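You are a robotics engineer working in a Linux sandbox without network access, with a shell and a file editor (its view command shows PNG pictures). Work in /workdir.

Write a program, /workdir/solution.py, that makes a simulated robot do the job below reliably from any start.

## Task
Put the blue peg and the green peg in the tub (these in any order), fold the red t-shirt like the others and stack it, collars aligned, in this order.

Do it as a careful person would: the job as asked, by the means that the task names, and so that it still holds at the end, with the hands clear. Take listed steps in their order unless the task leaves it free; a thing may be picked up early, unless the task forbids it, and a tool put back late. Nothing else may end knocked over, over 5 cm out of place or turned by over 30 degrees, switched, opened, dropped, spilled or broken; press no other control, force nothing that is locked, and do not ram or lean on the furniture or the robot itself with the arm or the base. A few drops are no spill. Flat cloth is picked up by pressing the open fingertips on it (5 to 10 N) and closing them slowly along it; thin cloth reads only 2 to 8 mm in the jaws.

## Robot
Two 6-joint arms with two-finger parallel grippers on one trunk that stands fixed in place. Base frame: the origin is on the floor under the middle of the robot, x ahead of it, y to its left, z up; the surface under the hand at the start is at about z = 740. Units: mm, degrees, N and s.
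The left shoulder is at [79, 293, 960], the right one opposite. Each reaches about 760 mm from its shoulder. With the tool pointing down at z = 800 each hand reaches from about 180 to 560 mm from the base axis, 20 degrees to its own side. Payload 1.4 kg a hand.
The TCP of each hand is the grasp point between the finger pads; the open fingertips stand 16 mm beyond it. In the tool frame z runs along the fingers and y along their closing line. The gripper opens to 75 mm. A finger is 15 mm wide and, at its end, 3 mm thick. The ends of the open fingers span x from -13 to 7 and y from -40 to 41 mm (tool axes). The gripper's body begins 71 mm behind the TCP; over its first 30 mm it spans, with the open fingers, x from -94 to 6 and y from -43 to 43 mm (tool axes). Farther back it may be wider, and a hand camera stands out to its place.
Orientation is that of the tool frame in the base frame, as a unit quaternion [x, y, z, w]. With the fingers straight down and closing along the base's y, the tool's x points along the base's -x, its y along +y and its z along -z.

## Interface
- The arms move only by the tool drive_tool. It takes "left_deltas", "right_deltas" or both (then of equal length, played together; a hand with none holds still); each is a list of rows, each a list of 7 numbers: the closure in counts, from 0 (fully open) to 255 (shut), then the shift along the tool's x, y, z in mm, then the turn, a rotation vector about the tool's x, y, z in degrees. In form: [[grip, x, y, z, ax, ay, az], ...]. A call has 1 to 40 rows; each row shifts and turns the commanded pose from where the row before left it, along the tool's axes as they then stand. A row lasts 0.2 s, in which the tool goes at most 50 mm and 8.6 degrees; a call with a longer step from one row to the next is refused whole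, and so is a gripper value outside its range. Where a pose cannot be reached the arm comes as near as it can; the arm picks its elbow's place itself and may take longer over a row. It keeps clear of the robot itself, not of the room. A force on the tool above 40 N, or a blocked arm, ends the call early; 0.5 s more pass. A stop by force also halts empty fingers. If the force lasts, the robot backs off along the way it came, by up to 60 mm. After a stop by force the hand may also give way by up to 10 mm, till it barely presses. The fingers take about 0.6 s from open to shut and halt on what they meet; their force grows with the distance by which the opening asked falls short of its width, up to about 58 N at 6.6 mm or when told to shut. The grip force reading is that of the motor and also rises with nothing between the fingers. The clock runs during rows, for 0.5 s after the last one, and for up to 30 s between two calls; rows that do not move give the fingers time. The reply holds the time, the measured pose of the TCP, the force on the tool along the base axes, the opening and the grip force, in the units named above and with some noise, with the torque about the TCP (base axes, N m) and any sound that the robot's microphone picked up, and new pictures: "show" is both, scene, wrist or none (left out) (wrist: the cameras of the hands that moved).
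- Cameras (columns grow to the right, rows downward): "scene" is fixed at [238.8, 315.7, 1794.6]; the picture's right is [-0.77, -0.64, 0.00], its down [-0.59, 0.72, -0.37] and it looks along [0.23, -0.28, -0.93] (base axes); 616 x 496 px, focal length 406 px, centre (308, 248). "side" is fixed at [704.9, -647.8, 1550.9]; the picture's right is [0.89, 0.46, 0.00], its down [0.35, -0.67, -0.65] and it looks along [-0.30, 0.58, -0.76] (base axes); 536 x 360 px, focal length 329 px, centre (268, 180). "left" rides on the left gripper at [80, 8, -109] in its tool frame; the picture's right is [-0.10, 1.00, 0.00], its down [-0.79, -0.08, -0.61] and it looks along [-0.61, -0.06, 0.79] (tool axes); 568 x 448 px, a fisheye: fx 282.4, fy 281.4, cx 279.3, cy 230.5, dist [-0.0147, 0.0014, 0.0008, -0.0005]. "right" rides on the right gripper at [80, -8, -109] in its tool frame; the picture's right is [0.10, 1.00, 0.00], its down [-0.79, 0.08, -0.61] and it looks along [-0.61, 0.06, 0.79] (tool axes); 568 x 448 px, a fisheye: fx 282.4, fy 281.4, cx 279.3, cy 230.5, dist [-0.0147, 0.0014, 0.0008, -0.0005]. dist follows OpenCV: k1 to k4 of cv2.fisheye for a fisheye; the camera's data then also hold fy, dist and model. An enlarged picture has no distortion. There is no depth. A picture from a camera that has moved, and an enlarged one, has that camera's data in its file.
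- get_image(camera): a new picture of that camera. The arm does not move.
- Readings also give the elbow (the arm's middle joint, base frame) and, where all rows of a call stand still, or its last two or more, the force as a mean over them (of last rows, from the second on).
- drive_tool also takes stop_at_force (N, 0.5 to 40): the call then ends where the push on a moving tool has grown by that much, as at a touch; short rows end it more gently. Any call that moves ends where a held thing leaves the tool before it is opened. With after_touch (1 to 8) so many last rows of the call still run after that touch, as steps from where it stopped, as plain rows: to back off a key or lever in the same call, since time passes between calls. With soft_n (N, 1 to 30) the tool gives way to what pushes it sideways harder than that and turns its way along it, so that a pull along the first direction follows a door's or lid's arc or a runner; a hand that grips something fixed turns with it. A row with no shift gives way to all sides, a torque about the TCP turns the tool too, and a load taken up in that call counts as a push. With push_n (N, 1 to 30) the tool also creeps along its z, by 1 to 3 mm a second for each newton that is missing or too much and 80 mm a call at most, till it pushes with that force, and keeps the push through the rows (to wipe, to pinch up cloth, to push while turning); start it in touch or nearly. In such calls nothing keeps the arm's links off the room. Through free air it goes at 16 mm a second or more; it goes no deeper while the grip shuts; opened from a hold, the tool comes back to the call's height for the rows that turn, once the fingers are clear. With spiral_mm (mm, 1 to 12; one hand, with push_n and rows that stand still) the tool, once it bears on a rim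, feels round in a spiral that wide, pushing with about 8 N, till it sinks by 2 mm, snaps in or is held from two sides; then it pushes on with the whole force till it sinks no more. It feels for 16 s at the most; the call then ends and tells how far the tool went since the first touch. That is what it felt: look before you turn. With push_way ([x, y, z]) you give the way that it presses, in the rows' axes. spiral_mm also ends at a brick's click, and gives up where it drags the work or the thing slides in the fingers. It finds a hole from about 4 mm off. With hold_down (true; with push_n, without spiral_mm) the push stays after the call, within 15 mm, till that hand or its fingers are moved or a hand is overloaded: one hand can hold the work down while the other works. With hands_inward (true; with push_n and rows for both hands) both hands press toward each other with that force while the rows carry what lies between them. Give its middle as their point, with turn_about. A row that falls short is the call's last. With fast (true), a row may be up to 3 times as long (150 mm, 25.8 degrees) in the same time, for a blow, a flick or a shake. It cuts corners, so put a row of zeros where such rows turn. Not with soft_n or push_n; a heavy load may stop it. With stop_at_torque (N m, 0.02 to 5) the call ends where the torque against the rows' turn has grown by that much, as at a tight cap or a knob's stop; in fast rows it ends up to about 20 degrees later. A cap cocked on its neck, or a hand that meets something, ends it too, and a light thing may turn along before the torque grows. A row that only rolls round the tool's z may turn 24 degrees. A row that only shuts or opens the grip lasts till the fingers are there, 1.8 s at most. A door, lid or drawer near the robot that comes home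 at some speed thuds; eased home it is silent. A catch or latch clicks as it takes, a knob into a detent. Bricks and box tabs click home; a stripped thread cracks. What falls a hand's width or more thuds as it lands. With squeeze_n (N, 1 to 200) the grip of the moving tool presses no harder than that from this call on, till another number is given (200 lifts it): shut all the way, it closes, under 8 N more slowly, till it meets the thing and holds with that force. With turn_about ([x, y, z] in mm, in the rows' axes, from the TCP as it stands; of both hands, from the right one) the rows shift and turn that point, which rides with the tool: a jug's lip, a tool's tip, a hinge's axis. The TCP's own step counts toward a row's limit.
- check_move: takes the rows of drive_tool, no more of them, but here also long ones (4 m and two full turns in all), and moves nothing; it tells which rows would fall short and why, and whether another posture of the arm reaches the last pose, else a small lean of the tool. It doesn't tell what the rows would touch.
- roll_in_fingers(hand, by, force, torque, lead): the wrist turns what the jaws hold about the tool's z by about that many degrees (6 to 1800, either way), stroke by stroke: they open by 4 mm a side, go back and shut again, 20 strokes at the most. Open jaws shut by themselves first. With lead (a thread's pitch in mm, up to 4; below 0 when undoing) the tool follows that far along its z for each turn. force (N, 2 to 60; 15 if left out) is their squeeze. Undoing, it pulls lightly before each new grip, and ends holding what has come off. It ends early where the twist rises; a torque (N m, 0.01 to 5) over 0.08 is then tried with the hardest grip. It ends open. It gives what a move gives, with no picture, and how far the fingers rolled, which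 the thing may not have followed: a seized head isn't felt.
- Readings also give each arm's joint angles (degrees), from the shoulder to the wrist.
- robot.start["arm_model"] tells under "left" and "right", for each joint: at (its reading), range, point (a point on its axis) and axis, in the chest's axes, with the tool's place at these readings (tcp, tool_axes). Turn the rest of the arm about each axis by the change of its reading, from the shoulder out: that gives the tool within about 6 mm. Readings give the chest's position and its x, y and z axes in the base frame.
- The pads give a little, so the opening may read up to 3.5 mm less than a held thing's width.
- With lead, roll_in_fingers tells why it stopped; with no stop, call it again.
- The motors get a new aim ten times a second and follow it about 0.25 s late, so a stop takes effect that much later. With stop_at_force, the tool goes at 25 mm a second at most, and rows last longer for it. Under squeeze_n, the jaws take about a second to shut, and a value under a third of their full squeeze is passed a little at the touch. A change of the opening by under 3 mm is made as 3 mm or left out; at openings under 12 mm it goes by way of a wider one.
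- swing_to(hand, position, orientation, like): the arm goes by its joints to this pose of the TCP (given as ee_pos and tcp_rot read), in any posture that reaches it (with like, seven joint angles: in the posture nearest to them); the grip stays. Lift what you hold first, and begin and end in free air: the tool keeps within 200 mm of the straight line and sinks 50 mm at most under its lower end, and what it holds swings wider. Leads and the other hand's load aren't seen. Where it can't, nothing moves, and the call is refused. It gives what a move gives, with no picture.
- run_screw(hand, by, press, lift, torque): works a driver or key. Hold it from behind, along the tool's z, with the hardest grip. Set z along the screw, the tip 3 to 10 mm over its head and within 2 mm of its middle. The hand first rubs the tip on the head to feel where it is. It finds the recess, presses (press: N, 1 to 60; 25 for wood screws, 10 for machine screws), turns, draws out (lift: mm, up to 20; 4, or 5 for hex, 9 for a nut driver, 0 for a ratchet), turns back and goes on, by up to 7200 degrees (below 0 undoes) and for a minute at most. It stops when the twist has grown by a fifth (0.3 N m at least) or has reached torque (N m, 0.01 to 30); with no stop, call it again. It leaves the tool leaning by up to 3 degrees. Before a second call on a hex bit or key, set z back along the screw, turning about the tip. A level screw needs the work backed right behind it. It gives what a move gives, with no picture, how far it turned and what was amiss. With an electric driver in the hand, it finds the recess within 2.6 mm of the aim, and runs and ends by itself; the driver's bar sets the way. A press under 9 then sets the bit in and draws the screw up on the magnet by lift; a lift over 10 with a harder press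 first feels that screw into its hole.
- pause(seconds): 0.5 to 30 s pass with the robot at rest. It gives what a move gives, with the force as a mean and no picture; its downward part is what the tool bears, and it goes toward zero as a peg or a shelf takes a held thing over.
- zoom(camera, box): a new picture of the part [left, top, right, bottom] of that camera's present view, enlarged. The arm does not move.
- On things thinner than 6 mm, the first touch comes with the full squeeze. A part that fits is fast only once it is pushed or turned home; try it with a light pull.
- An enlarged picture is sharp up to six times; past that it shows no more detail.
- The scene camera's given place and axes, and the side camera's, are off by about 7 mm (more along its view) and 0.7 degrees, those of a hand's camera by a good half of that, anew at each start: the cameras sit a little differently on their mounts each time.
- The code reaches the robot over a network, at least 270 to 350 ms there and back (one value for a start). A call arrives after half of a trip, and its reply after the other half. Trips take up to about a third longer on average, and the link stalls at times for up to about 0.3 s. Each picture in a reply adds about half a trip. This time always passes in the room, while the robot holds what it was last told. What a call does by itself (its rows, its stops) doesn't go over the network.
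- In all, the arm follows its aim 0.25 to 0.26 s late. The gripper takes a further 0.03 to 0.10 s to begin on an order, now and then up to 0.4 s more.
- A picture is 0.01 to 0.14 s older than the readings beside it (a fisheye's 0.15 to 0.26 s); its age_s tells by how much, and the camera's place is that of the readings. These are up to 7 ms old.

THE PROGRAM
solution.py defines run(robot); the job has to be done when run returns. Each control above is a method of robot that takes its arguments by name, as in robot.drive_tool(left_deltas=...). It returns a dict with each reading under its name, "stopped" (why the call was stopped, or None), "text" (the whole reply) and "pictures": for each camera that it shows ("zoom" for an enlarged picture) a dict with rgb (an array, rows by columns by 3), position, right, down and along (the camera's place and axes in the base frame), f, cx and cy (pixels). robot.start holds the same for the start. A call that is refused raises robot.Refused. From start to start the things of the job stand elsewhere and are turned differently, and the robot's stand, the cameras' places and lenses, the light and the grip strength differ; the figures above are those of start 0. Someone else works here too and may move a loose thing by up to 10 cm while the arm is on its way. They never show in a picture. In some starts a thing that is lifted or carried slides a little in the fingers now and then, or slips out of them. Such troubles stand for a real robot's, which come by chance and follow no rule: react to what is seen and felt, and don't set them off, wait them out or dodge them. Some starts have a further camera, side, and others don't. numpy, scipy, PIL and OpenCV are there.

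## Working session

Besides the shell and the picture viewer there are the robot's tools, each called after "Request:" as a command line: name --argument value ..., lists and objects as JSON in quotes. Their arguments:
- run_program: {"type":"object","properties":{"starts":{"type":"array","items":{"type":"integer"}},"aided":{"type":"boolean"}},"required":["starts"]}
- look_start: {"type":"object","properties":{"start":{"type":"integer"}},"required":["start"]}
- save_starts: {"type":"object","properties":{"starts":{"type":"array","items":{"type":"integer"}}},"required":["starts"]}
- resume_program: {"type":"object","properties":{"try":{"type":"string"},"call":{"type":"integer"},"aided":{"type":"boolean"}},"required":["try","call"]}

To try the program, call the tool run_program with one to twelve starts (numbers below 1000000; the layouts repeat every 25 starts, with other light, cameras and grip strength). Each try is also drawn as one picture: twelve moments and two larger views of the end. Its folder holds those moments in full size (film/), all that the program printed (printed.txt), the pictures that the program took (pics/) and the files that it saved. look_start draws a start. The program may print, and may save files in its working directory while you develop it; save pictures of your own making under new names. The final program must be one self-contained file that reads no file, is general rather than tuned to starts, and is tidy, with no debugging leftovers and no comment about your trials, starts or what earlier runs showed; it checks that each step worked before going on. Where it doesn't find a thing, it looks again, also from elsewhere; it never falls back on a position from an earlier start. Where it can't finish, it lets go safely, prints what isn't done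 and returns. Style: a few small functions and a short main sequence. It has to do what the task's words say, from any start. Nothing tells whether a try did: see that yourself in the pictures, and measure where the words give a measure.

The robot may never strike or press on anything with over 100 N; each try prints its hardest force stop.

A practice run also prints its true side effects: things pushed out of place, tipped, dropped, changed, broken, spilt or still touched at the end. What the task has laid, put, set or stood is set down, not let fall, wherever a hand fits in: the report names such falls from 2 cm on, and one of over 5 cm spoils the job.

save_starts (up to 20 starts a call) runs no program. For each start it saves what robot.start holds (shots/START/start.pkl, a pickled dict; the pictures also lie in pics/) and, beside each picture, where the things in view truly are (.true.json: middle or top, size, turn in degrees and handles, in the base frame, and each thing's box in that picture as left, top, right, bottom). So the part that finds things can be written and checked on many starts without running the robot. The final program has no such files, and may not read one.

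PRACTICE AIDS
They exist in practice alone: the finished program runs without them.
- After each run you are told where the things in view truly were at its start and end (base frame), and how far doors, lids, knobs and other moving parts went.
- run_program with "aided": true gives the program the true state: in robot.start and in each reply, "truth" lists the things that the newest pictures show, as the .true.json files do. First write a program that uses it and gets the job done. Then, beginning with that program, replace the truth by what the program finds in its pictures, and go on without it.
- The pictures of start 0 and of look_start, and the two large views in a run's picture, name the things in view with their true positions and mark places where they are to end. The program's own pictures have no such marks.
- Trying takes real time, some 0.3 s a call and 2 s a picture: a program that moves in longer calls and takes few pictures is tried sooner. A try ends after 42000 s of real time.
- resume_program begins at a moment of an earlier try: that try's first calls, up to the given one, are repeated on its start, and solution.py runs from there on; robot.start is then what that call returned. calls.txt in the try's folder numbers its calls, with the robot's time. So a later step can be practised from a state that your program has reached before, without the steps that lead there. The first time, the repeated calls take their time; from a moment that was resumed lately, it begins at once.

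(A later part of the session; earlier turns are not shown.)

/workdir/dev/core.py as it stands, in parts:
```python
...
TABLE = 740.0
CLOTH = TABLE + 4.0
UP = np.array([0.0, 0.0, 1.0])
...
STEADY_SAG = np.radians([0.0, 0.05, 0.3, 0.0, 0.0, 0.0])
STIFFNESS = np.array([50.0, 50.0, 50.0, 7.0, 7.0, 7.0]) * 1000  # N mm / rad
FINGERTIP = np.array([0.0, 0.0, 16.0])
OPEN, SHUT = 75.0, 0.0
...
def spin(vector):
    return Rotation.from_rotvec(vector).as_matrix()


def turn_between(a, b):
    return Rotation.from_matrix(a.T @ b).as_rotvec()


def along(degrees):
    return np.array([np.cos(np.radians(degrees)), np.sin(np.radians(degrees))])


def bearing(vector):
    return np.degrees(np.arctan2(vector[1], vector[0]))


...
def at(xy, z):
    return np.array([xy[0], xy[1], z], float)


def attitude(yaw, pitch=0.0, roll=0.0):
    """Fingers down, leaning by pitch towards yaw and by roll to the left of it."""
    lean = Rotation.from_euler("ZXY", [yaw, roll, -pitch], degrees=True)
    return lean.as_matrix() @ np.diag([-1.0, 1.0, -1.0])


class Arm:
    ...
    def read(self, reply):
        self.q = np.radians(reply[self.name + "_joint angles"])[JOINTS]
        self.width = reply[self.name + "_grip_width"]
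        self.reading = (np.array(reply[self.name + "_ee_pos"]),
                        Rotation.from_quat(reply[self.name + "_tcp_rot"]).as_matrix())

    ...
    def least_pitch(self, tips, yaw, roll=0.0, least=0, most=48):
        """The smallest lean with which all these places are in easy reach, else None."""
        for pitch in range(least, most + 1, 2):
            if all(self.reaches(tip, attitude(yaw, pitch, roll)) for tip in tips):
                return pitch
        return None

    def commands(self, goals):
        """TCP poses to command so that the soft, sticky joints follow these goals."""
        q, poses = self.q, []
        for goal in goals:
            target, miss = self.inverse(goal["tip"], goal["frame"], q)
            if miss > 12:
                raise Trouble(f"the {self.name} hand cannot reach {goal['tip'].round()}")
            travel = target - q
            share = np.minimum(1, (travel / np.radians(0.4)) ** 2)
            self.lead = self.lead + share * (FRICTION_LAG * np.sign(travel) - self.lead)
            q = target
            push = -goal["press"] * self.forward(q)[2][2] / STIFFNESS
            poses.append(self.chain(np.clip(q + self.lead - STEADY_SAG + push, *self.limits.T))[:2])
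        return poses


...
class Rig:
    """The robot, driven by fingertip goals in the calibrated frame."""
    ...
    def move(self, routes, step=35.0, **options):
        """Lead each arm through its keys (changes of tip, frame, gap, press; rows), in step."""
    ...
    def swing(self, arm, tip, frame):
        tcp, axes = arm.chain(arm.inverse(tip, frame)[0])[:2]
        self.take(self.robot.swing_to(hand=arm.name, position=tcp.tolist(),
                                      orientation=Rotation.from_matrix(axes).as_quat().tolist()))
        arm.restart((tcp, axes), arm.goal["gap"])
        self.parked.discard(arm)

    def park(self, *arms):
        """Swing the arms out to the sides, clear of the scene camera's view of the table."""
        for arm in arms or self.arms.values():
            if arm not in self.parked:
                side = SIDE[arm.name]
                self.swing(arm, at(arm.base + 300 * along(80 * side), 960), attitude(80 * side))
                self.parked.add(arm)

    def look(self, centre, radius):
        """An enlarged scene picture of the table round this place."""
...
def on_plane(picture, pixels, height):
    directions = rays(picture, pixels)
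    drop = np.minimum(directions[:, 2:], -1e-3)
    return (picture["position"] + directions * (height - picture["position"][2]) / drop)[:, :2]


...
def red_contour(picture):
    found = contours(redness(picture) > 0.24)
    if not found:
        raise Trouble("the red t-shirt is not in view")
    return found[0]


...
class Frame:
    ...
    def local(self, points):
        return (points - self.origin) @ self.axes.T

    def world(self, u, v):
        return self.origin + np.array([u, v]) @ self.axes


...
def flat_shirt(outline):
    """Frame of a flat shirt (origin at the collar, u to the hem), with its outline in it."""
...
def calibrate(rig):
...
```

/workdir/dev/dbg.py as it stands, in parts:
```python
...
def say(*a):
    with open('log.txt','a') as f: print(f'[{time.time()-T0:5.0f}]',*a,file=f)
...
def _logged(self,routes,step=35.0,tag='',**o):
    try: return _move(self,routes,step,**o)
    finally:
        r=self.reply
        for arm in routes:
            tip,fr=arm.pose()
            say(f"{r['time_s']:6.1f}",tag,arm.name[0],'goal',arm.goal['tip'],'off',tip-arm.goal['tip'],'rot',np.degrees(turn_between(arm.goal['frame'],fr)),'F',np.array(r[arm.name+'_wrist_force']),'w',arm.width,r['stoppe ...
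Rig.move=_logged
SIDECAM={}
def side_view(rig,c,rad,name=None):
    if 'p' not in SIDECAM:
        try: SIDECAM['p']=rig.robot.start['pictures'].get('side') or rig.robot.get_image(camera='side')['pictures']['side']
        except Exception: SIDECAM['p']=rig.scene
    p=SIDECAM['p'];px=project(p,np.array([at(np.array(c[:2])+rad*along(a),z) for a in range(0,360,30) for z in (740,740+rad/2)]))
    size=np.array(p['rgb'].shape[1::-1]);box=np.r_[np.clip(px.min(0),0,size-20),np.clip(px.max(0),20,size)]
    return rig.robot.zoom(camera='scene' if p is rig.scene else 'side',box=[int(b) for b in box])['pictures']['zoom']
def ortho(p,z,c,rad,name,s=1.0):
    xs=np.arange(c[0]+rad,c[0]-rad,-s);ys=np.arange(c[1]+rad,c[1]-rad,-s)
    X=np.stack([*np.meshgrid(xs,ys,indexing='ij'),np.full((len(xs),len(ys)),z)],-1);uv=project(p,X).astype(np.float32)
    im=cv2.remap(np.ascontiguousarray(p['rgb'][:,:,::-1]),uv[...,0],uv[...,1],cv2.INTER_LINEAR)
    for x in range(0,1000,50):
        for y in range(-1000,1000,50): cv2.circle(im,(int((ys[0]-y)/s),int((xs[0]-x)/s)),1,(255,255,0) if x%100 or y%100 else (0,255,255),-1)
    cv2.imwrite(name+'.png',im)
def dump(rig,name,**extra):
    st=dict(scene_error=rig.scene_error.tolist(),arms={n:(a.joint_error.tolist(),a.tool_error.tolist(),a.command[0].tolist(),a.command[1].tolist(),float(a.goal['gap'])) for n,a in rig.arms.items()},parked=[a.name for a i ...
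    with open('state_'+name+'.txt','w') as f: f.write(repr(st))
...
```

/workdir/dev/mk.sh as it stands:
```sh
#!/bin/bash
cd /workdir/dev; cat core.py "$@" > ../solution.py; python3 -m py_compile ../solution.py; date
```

```bash
cd /workdir/dev; python3 - <<'E'
s=open('core.py').read()
s=s.replace("[50.0, 50.0, 50.0, 7.0, 7.0, 7.0]","[80.0, 80.0, 80.0, 10.0, 10.0, 10.0]")
s=s.replace("if miss > 12:","if miss > 5 or target[2] < np.radians(20):")
open('core.py','w').write(s)
s=open('dbg.py').read()
s=s.replace("        r=self.reply\n","""        r=self.reply
        odd=[l for l in r['text'].split('\\n') if not l.startswith(('time_s','left_','right_','chest','left joints','right joints'))]
        if odd: say('TEXT',odd)
""")
s+='''
def start_no(): return int(os.getcwd().split('start')[-1].split('_')[0])
def snap(rig,name,c,rad=300):
    rig.park(); p=rig.look(np.array(c),rad+40); ortho(p,CLOTH+4,c,rad,name,rad/300); side_view(rig,c,rad); return p
'''
open('dbg.py','w').write(s)
E
cat > cloth.py <<'E'

# ---------------------------------------------------------------- cloth

def landmarks(local):
    u, v = local[:, 0], np.abs(local[:, 1])
    length = np.median(u[(u > 0.9 * u.max()) & (v < 120)])
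    half = np.median(v[(u > 0.6 * length) & (u < 0.9 * length)])
    sleeve = np.c_[u, v][v > half + 15]
    upper, lower = sleeve[sleeve[:, 1].argmax()], sleeve[(sleeve @ [1, 0.3]).argmax()]
    return length, half, upper, lower


def approach(rig, arm, tip, frame, gap):
    """Bring a parked arm over the table, short of a place."""
    if arm in rig.parked:
        heading = bearing(tip[:2] - arm.base)
        reach = min(np.linalg.norm(tip[:2] - arm.base), 380)
        rig.swing(arm, at(arm.base + max(reach, 300) * along(heading), 900), attitude(heading))


def pinch(rig, grips, press=3.0, tag=''):
    """grips: arm -> (place, frame, gap, slide, height)."""
    rig.move({arm: [dict(tip=at(xy, z + 55), frame=frame, gap=gap), dict(tip=at(xy, z + 20))]
              for arm, (xy, frame, gap, slide, z) in grips.items()}, tag='hover')
    rig.move({arm: [dict(tip=at(xy, z + 7 * abs(frame[2, 0])), step=8), dict(press=press, rows=2)]
              for arm, (xy, frame, gap, slide, z) in grips.items()}, tag='press', show='wrist')
    rig.move({arm: [dict(tip=arm.goal["tip"] + at(slide, 0), gap=SHUT, rows=8), dict(rows=2), dict(press=0.0)]
              for arm, (xy, frame, gap, slide, z) in grips.items()}, tag='shut', show='wrist')


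def arc(start, end, rise, first, last, count=10):
    keys = []
    for share in np.linspace(0, 1, count + 1)[1:]:
        tip = start + (end - start) * (1 - np.cos(np.pi * share)) / 2 + UP * rise * np.sin(np.pi * share)
        keys.append(dict(tip=tip, frame=first @ spin(turn_between(first, last) * share), step=20))
    return keys


def release(rig, arms, gap=28.0):
    rig.move({arm: [dict(gap=gap, rows=3), dict(rows=2), dict(tip=arm.goal["tip"] + UP * 25, step=12),
                    dict(tip=arm.goal["tip"] + UP * 50 + at(along(bearing(arm.base - arm.goal["tip"][:2])) * 30, 0))] for arm in arms}, tag='release')


def retreat(rig, arm):
    offset = arm.goal["tip"][:2] - arm.base
    reach = np.clip(np.linalg.norm(offset), 280, 400)
    rig.move({arm: [dict(tip=at(arm.base + reach * along(bearing(offset)), 880), frame=attitude(bearing(offset)))]}, step=45, tag='retreat')
    rig.park(arm)
E
cat > e5.py <<'E'
def run(robot):
    rig=Rig(robot); var='ABCA'[start_no()//25%4]; press=[3,3,3,6][start_no()//25%4]
    say('fit',calibrate(rig),var); dump(rig,'cal')
    p=rig.look(np.array([440.,0]),400); sh,loc=flat_shirt(on_plane(p,red_contour(p),CLOTH))
    L,half,upper,lower=landmarks(loc); say(sh.origin,sh.yaw,L,half,upper,lower)
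    c=sh.world(225,0); vf=94.5
    for s,own,other in ((1,rig.left,rig.right),):
        W=lambda u,v: sh.world(u,v*s)
        # hem
        gap=48.; bite=24.
        u=L-22; vg=half-bite; ve=2*vf-vg+6
        pitch=own.least_pitch([at(W(u,vg+gap/2),CLOTH),at(W(u,ve),CLOTH),at(W(u,vf),CLOTH+60)],sh.yaw); say('pitch',pitch)
        fr=attitude(sh.yaw,pitch)
        hem=(W(u,vg+gap/2),fr,gap,W(0,-gap/2)-W(0,0),TABLE)
        hem_arc=lambda a: arc(a.goal['tip'],at(W(u+4,ve),CLOTH+10),0.85*(vg-vf),fr,fr)
        mid=(upper+lower)/2; e=(lower-upper)/np.linalg.norm(lower-upper); n=np.array([-e[1],e[0]]); n*=np.sign(n[1]); a=bearing(n)
        if var=='A':
            g=mid-10*n; yaw=sh.yaw+s*a; pt=other.least_pitch([at(W(*g),CLOTH),at(W(*g),CLOTH+60)],yaw); say('pitch',pt,g,a)
            f0=attitude(yaw,pt); f1=attitude(yaw+s*(180-2*a)*0.7,0)
            approach(rig,own,at(hem[0],0),fr,gap); rig.move({own:[dict(tip=at(hem[0],CLOTH+55),frame=fr,gap=gap)]})
            approach(rig,other,at(W(*g),0),f0,gap)
            pinch(rig,{own:hem,other:(W(*g),f0,40.,np.zeros(2),CLOTH-2)},press); side_view(rig,c,300)
            K={own:hem_arc(own),other:arc(other.goal['tip'],at(W(g[0],2*vf-g[1]+6),CLOTH+12),0.85*(g[1]-vf),f0,f1)}
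            rig.move({k:v[:5] for k,v in K.items()},tag='up'); side_view(rig,c,300)
            rig.move({k:v[5:] for k,v in K.items()},tag='down',show='wrist'); side_view(rig,c,300)
            release(rig,[own,other]); retreat(rig,other); retreat(rig,own)
        else:
            for part in ('sh' if var=='B' else 'hs'):
                if part=='h':
                    if var=='B':
                        p=snap(rig,'o0',c); lo=sh.local(on_plane(p,red_contour(p),CLOTH))*[1,s]; k=lo[(lo@[1,1.]).argmax()]; say('corner',k)
                        hem=(W(k[0]-22,k[1]-bite+gap/2),)+hem[1:]
                    approach(rig,own,at(hem[0],0),fr,gap); pinch(rig,{own:hem},press); K=hem_arc(own)
                else:
                    g=mid-bite*n; f0=attitude(sh.yaw+s*(a-90),0); f1=attitude(sh.yaw-s*(a-90),0,25*s)
                    approach(rig,own,at(W(*g),0),f0,gap); pinch(rig,{own:(W(*(g+n*gap/2)),f0,gap,W(*(-n*gap/2))-W(0,0),TABLE)},press)
                    K=arc(own.goal['tip'],at(W(g[0],2*vf-g[1]+6),CLOTH+12),0.85*(g[1]-vf),f0,f1)
                rig.move({own:K},tag='fold',show='wrist'); side_view(rig,c,300)
                release(rig,[own]); retreat(rig,own)
                if var=='C' and part=='h': snap(rig,'o0',c)
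        snap(rig,'o1',c); dump(rig,'left')
E
cat > sheet.py <<'E'
import sys,glob,cv2,numpy as np,os
# sheet.py cols width glob...   (globs relative to /workdir/runs; 'L' = last run number)
cols=int(sys.argv[1]);W=int(sys.argv[2]);last=sorted(os.listdir('/workdir/runs'))[-1][:3]
fs=[]
for g in sys.argv[3:]:
    g,*sl=g.split('@');f=sorted(glob.glob('/workdir/runs/'+(last+g[1:] if g[0]=='L' else g)))
    fs+=eval('f['+sl[0]+']') if sl else f
I=[cv2.imread(f) for f in fs];H=int(W*np.median([i.shape[0]/i.shape[1] for i in I]));O=[]
for f,i in zip(fs,I):
    s=min(W/i.shape[1],H/i.shape[0]);i=cv2.resize(i,None,fx=s,fy=s,interpolation=cv2.INTER_AREA)[:H,:W]
    i=cv2.copyMakeBorder(i,0,H-i.shape[0],0,W-i.shape[1],0);cv2.putText(i,f.split('runs/')[1].replace('pics/','').replace('_start','s')[:-4],(3,14),0,.5,(0,255,255),1);O.append(i)
while len(O)%cols:O.append(O[0]*0)
cv2.imwrite('/workdir/m0.png',np.vstack([np.hstack(O[k:k+cols]) for k in range(0,len(O),cols)]));print(len(fs))
E
./mk.sh dbg.py cloth.py e5.py
```

```text
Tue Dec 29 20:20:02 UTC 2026
```

Request:
run_program --starts '[2,27,52,77]'

```text
start 2: the program crashed; ended at 57 s after 25 calls; force stops 0; side effects: none; picture: runs/006_start2/film.png
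truly, at the start (base frame, mm): blue peg middle [598.0, 302.0, 747.0], turned 85.0 degrees; peg tub top [533.0, -441.0, 744.0], turned -75.0 degrees; green peg middle [237.0, 354.0, 747.0], turned -130.0 degrees; red t-shirt middle [393.0, -10.0, 742.0], its own corners (two of the hem, then the upper outer ends) [[602.0, 184.0, 742.0], [643.0, -146.0, 742.0], [310.0, -274.0, 743.0], [248.0, 226.0, 743.0]], the middle of its top edge [192.0, -35.0, 742.0], 100% lying open; folded yellow t-shirt middle [298.0, -392.0, 771.0], turned -87.0 degrees; folded blue t-shirt middle [310.0, -398.0, 750.0], turned -89.0 degrees; black key stem middle [320.0, 795.0, 764.0], turned -90.0 degrees; brass contact rail middle [385.0, 777.0, 755.0], turned -90.0 degrees; black key stem middle [320.0, 830.0, 764.0], turned -90.0 degrees; black key stem middle [320.0, 865.0, 764.0], turned -90.0 degrees; tub middle [533.0, -441.0, 765.0], turned -75.0 degrees
truly, at the end (base frame, mm): blue peg middle [598.0, 302.0, 747.0], turned 85.0 degrees; peg tub top [533.0, -441.0, 744.0], turned -75.0 degrees; green peg middle [237.0, 354.0, 747.0], turned -130.0 degrees; red t-shirt middle [393.0, -10.0, 742.0], its own corners (two of the hem, then the upper outer ends) [[602.0, 184.0, 742.0], [643.0, -146.0, 742.0], [310.0, -274.0, 743.0], [248.0, 226.0, 743.0]], the middle of its top edge [192.0, -35.0, 742.0], 100% lying open
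Traceback (most recent call last):
  File "solution.py", line 525, in run
    pinch(rig,{own:hem,other:(W(*g),f0,40.,np.zeros(2),CLOTH-2)},press); side_view(rig,c,300)
    ~~~~~^^^^^^^^^^^^^^^^^^^^^^^^^^^^^^^^^^^^^^^^^^^^^^^^^^^^^^^^^^^^^^
  File "solution.py", line 480, in pinch
    rig.move({arm: [dict(tip=at(xy, z + 7 * abs(frame[2, 0])), step=8), dict(press=press, rows=2)]
    ~~~~~~~~^^^^^^^^^^^^^^^^^^^^^^^^^^^^^^^^^^^^^^^^^^^^^^^^^^^^^^^^^^^^^^^^^^^^^^^^^^^^^^^^^^^^^^
  File "solution.py", line 420, in _logged
    try: return _move(self,routes,step,**o)
                ~~~~~^^^^^^^^^^^^^^^^^^^^^^
  File "solution.py", line 179, in move
    return self.play({arm: arm.commands(goals[arm]) for arm in routes}, goals, options)
           ~~~~~~~~~^^^^^^^^^^^^^^^^^^^^^^^^^^^^^^^^^^^^^^^^^^^^^^^^^^^^^^^^^^^^^^^^^^^
  File "solution.py", line 204, in play
    raise Trouble(reply["stopped"])
<run_path>.Trouble: stopped in row 2 (left hand): the arm was blocked (arm near the other arm); the commanded pose is now the measured one

start 27: the program crashed; ended at 57 s after 24 calls; force stops 0; side effects: red tee is still touched; picture: runs/006_start27/film.png
truly, at the start (base frame, mm): blue peg middle [598.0, 302.0, 747.0], turned 85.0 degrees; peg tub top [533.0, -441.0, 744.0], turned -75.0 degrees; green peg middle [237.0, 354.0, 747.0], turned -130.0 degrees; red t-shirt middle [393.0, -10.0, 742.0], its own corners (two of the hem, then the upper outer ends) [[602.0, 184.0, 742.0], [643.0, -146.0, 742.0], [310.0, -274.0, 743.0], [248.0, 226.0, 743.0]], the middle of its top edge [192.0, -35.0, 742.0], 100% lying open; folded yellow t-shirt middle [298.0, -392.0, 771.0], turned -87.0 degrees; black key stem middle [320.0, 795.0, 764.0], turned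 -90.0 degrees; folded blue t-shirt middle [310.0, -398.0, 750.0], turned -89.0 degrees; brass contact rail middle [385.0, 777.0, 755.0], turned -90.0 degrees; black key stem middle [320.0, 830.0, 764.0], turned -90.0 degrees; black key stem middle [320.0, 865.0, 764.0], turned -90.0 degrees
truly, at the end (base frame, mm): blue peg middle [598.0, 302.0, 747.0], turned 85.0 degrees; peg tub top [533.0, -441.0, 744.0], turned -75.0 degrees; green peg middle [237.0, 354.0, 747.0], turned -130.0 degrees; red t-shirt middle [392.0, -1.0, 742.0], its own corners (two of the hem, then the upper outer ends) [[607.0, 185.0, 742.0], [637.0, -147.0, 742.0], [300.0, -261.0, 742.0], [273.0, 222.0, 758.0]], the middle of its top edge [193.0, -17.0, 742.0], 100% lying open; white test lead middle [262.0, -664.0, 743.0]; red test lead middle [262.0, -766.0, 743.0]; folded yellow t-shirt middle [298.0, -392.0, 771.0], turned -87.0 degrees; folded blue t-shirt middle [310.0, -398.0, 750.0], turned -89.0 degrees; white test plug middle [380.0, -640.0, 746.0], turned -90.0 degrees; white test plug middle [380.0, -688.0, 746.0], turned -90.0 degrees; red test plug middle [380.0, -742.0, 746.0], turned -90.0 degrees; red test plug middle [380.0, -790.0, 746.0], turned -90.0 degrees; brown test plug middle [381.0, -844.0, 746.0], turned -90.0 degrees
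Traceback (most recent call last):
  File "solution.py", line 541, in run
    rig.move({own:K},tag='fold',show='wrist'); side_view(rig,c,300)
    ~~~~~~~~^^^^^^^^^^^^^^^^^^^^^^^^^^^^^^^^^
  File "solution.py", line 420, in _logged
    try: return _move(self,routes,step,**o)
                ~~~~~^^^^^^^^^^^^^^^^^^^^^^
  File "solution.py", line 179, in move
    return self.play({arm: arm.commands(goals[arm]) for arm in routes}, goals, options)
                           ~~~~~~~~~~~~^^^^^^^^^^^^
  File "solution.py", line 135, in commands
    raise Trouble(f"the {self.name} hand cannot reach {goal['tip'].round()}")
<run_path>.Trouble: the left hand cannot reach [321. -14. 812.]

start 52: the program crashed; ended at 76 s after 35 calls; force stops 0; side effects: red tee is still touched; picture: runs/006_start52/film.png
truly, at the start (base frame, mm): blue peg middle [598.0, 302.0, 747.0], turned 85.0 degrees; peg tub top [533.0, -441.0, 744.0], turned -75.0 degrees; green peg middle [237.0, 354.0, 747.0], turned -130.0 degrees; red t-shirt middle [393.0, -10.0, 742.0], its own corners (two of the hem, then the upper outer ends) [[602.0, 184.0, 742.0], [643.0, -146.0, 742.0], [310.0, -274.0, 743.0], [248.0, 226.0, 743.0]], the middle of its top edge [192.0, -35.0, 742.0], 100% lying open; black key stem middle [320.0, 795.0, 764.0], turned -90.0 degrees; brass contact rail middle [385.0, 777.0, 755.0], turned -90.0 degrees; black key stem middle [320.0, 830.0, 764.0], turned -90.0 degrees; folded yellow t-shirt middle [298.0, -392.0, 771.0], turned -87.0 degrees; black key stem middle [320.0, 865.0, 764.0], turned -90.0 degrees; folded blue t-shirt middle [310.0, -398.0, 750.0], turned -89.0 degrees; black key stem middle [320.0, 900.0, 764.0], turned -90.0 degrees
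truly, at the end (base frame, mm): blue peg middle [598.0, 302.0, 747.0], turned 85.0 degrees; peg tub top [533.0, -441.0, 744.0], turned -75.0 degrees; green peg middle [237.0, 354.0, 747.0], turned -130.0 degrees; red t-shirt middle [395.0, 2.0, 742.0], its own corners (two of the hem, then the upper outer ends) [[601.0, 196.0, 742.0], [646.0, -134.0, 742.0], [312.0, -262.0, 742.0], [260.0, 236.0, 746.0]], the middle of its top edge [197.0, -21.0, 742.0], 100% lying open; white test lead middle [262.0, -664.0, 743.0]; red test lead middle [262.0, -766.0, 743.0]; folded yellow t-shirt middle [298.0, -392.0, 771.0], turned -87.0 degrees; white test plug middle [380.0, -640.0, 746.0], turned -90.0 degrees; folded blue t-shirt middle [310.0, -398.0, 750.0], turned -89.0 degrees; white test plug middle [380.0, -688.0, 746.0], turned -90.0 degrees; red test plug middle [380.0, -742.0, 746.0], turned -90.0 degrees; red test plug middle [380.0, -790.0, 746.0], turned -90.0 degrees; brown test plug middle [381.0, -844.0, 746.0], turned -90.0 degrees
Traceback (most recent call last):
  File "solution.py", line 541, in run
    rig.move({own:K},tag='fold',show='wrist'); side_view(rig,c,300)
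    ~~~~~~~~^^^^^^^^^^^^^^^^^^^^^^^^^^^^^^^^^
  File "solution.py", line 420, in _logged
    try: return _move(self,routes,step,**o)
                ~~~~~^^^^^^^^^^^^^^^^^^^^^^
  File "solution.py", line 179, in move
    return self.play({arm: arm.commands(goals[arm]) for arm in routes}, goals, options)
                           ~~~~~~~~~~~~^^^^^^^^^^^^
  File "solution.py", line 135, in commands
    raise Trouble(f"the {self.name} hand cannot reach {goal['tip'].round()}")
<run_path>.Trouble: the left hand cannot reach [322. -14. 812.]

start 77: the program crashed; ended at 57 s after 25 calls; force stops 0; side effects: none; picture: runs/006_start77/film.png
truly, at the start (base frame, mm): blue peg middle [598.0, 302.0, 747.0], turned 85.0 degrees; peg tub top [533.0, -441.0, 744.0], turned -75.0 degrees; green peg middle [237.0, 354.0, 747.0], turned -130.0 degrees; red t-shirt middle [393.0, -10.0, 742.0], its own corners (two of the hem, then the upper outer ends) [[602.0, 184.0, 742.0], [643.0, -146.0, 742.0], [310.0, -274.0, 743.0], [248.0, 226.0, 743.0]], the middle of its top edge [192.0, -35.0, 742.0], 100% lying open; black key stem middle [320.0, 795.0, 764.0], turned -90.0 degrees; brass contact rail middle [385.0, 777.0, 755.0], turned -90.0 degrees; folded yellow t-shirt middle [298.0, -392.0, 771.0], turned -87.0 degrees; black key stem middle [320.0, 830.0, 764.0], turned -90.0 degrees; folded blue t-shirt middle [310.0, -398.0, 750.0], turned -89.0 degrees; black key stem middle [320.0, 865.0, 764.0], turned -90.0 degrees
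truly, at the end (base frame, mm): blue peg middle [598.0, 302.0, 747.0], turned 85.0 degrees; peg tub top [533.0, -441.0, 744.0], turned -75.0 degrees; green peg middle [237.0, 354.0, 747.0], turned -130.0 degrees; red t-shirt middle [393.0, -10.0, 742.0], its own corners (two of the hem, then the upper outer ends) [[602.0, 184.0, 742.0], [643.0, -146.0, 742.0], [310.0, -274.0, 743.0], [248.0, 226.0, 743.0]], the middle of its top edge [192.0, -35.0, 742.0], 100% lying open
Traceback (most recent call last):
  File "solution.py", line 525, in run
    pinch(rig,{own:hem,other:(W(*g),f0,40.,np.zeros(2),CLOTH-2)},press); side_view(rig,c,300)
    ~~~~~^^^^^^^^^^^^^^^^^^^^^^^^^^^^^^^^^^^^^^^^^^^^^^^^^^^^^^^^^^^^^^
  File "solution.py", line 480, in pinch
    rig.move({arm: [dict(tip=at(xy, z + 7 * abs(frame[2, 0])), step=8), dict(press=press, rows=2)]
    ~~~~~~~~^^^^^^^^^^^^^^^^^^^^^^^^^^^^^^^^^^^^^^^^^^^^^^^^^^^^^^^^^^^^^^^^^^^^^^^^^^^^^^^^^^^^^^
  File "solution.py", line 420, in _logged
    try: return _move(self,routes,step,**o)
                ~~~~~^^^^^^^^^^^^^^^^^^^^^^
  File "solution.py", line 179, in move
    return self.play({arm: arm.commands(goals[arm]) for arm in routes}, goals, options)
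           ~~~~~~~~~^^^^^^^^^^^^^^^^^^^^^^^^^^^^^^^^^^^^^^^^^^^^^^^^^^^^^^^^^^^^^^^^^^^
  File "solution.py", line 204, in play
    raise Trouble(reply["stopped"])
<run_path>.Trouble: stopped in row 1 (left hand): the arm was blocked (arm near the other arm); the commanded pose is now the measured one
```

```bash
cd /workdir; for d in runs/006_start2 runs/006_start27; do tail -n +14 $d/log.txt | cut -c1-150; done; python3 dev/sheet.py 3 450 'L*/o?.png'
```

```text
[  109] [178.6 -38. ] 6.400000000000003 449.4514975084626 165.3836912139264 [112.4 259.4] [201.3 203.5]
[  109] pitch 26
[  109] pitch 20 [151.5 223. ] 57.83282077503149
[  119]   50.7  l goal [585. 174. 799.] off [-5.6  3.1 -2.8] rot [-0.   1.3  0.7] F [-7.7  2.9 -0.1] w 48.0 
[  127] TEXT ['right hand out of reach, approached as far as the arm can: row 1 (row 1: the arm would meet the other arm; short by 18.0 mm and 2.0 deg
[  127]   55.0 hover l goal [585. 174. 760.] off [ 1.4  1.5 39.7] rot [-0.1 -0.3 -0.4] F [-8.1  3.1  0.1] w 48.0 
[  127]   55.0 hover r goal [304.4 200.5 762. ] off [ -78.8 -152.2  136.7] rot [-0.8 18.9  0.9] F [-3.1 -6.5 -0.6] w 69.9 
[  131] TEXT ['stops so far: 1', 'stopped in row 2 (left hand): the arm was blocked (arm near the other arm); the commanded pose is now the measured o
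[  131]   56.1 press l goal [586.7 176.2 800.2] off [0. 0. 0.] rot [0. 0. 0.] F [-1.   0.3  0. ] w 48.0 stopped in row 2 (left hand): the arm was bloc
[  131]   56.1 press r goal [224.9  49.1 898.6] off [0. 0. 0.] rot [0. 0. 0.] F [0.4 0.5 0.2] w 40.0 stopped in row 2 (left hand): the arm was blocked
[  112] [179.9 -37.6] 7.0000000000000036 446.72330652955014 164.83460682391484 [111.5 257.6] [199.  202.8]
[  112] pitch 24
[  121]   51.8 hover l goal [305.9 209.8 760. ] off [-8.8  0.2  0.1] rot [0.6 1.9 0.5] F [-0.2 -0.9  2.1] w 48.1 
[  136]   53.7 press l goal [305.9 209.8 740. ] off [-1.9 -1.5  0.3] rot [0.1 0.3 0.7] F [ 0.6 -0.9  7.7] w 48.1 
[  222]   57.0 shut l goal [295.8 188.  740. ] off [4.1 8.4 0.4] rot [-1.7  0.1 -0.2] F [2.1 2.6 7.6] w 2.6 
[  222]   57.0 fold l goal [323.1 -35.  756. ] off [-23.3 231.5 -15.6] rot [ 20.7 -14.7  62.5] F [2.1 2.6 7.6] w 2.6 
1
```

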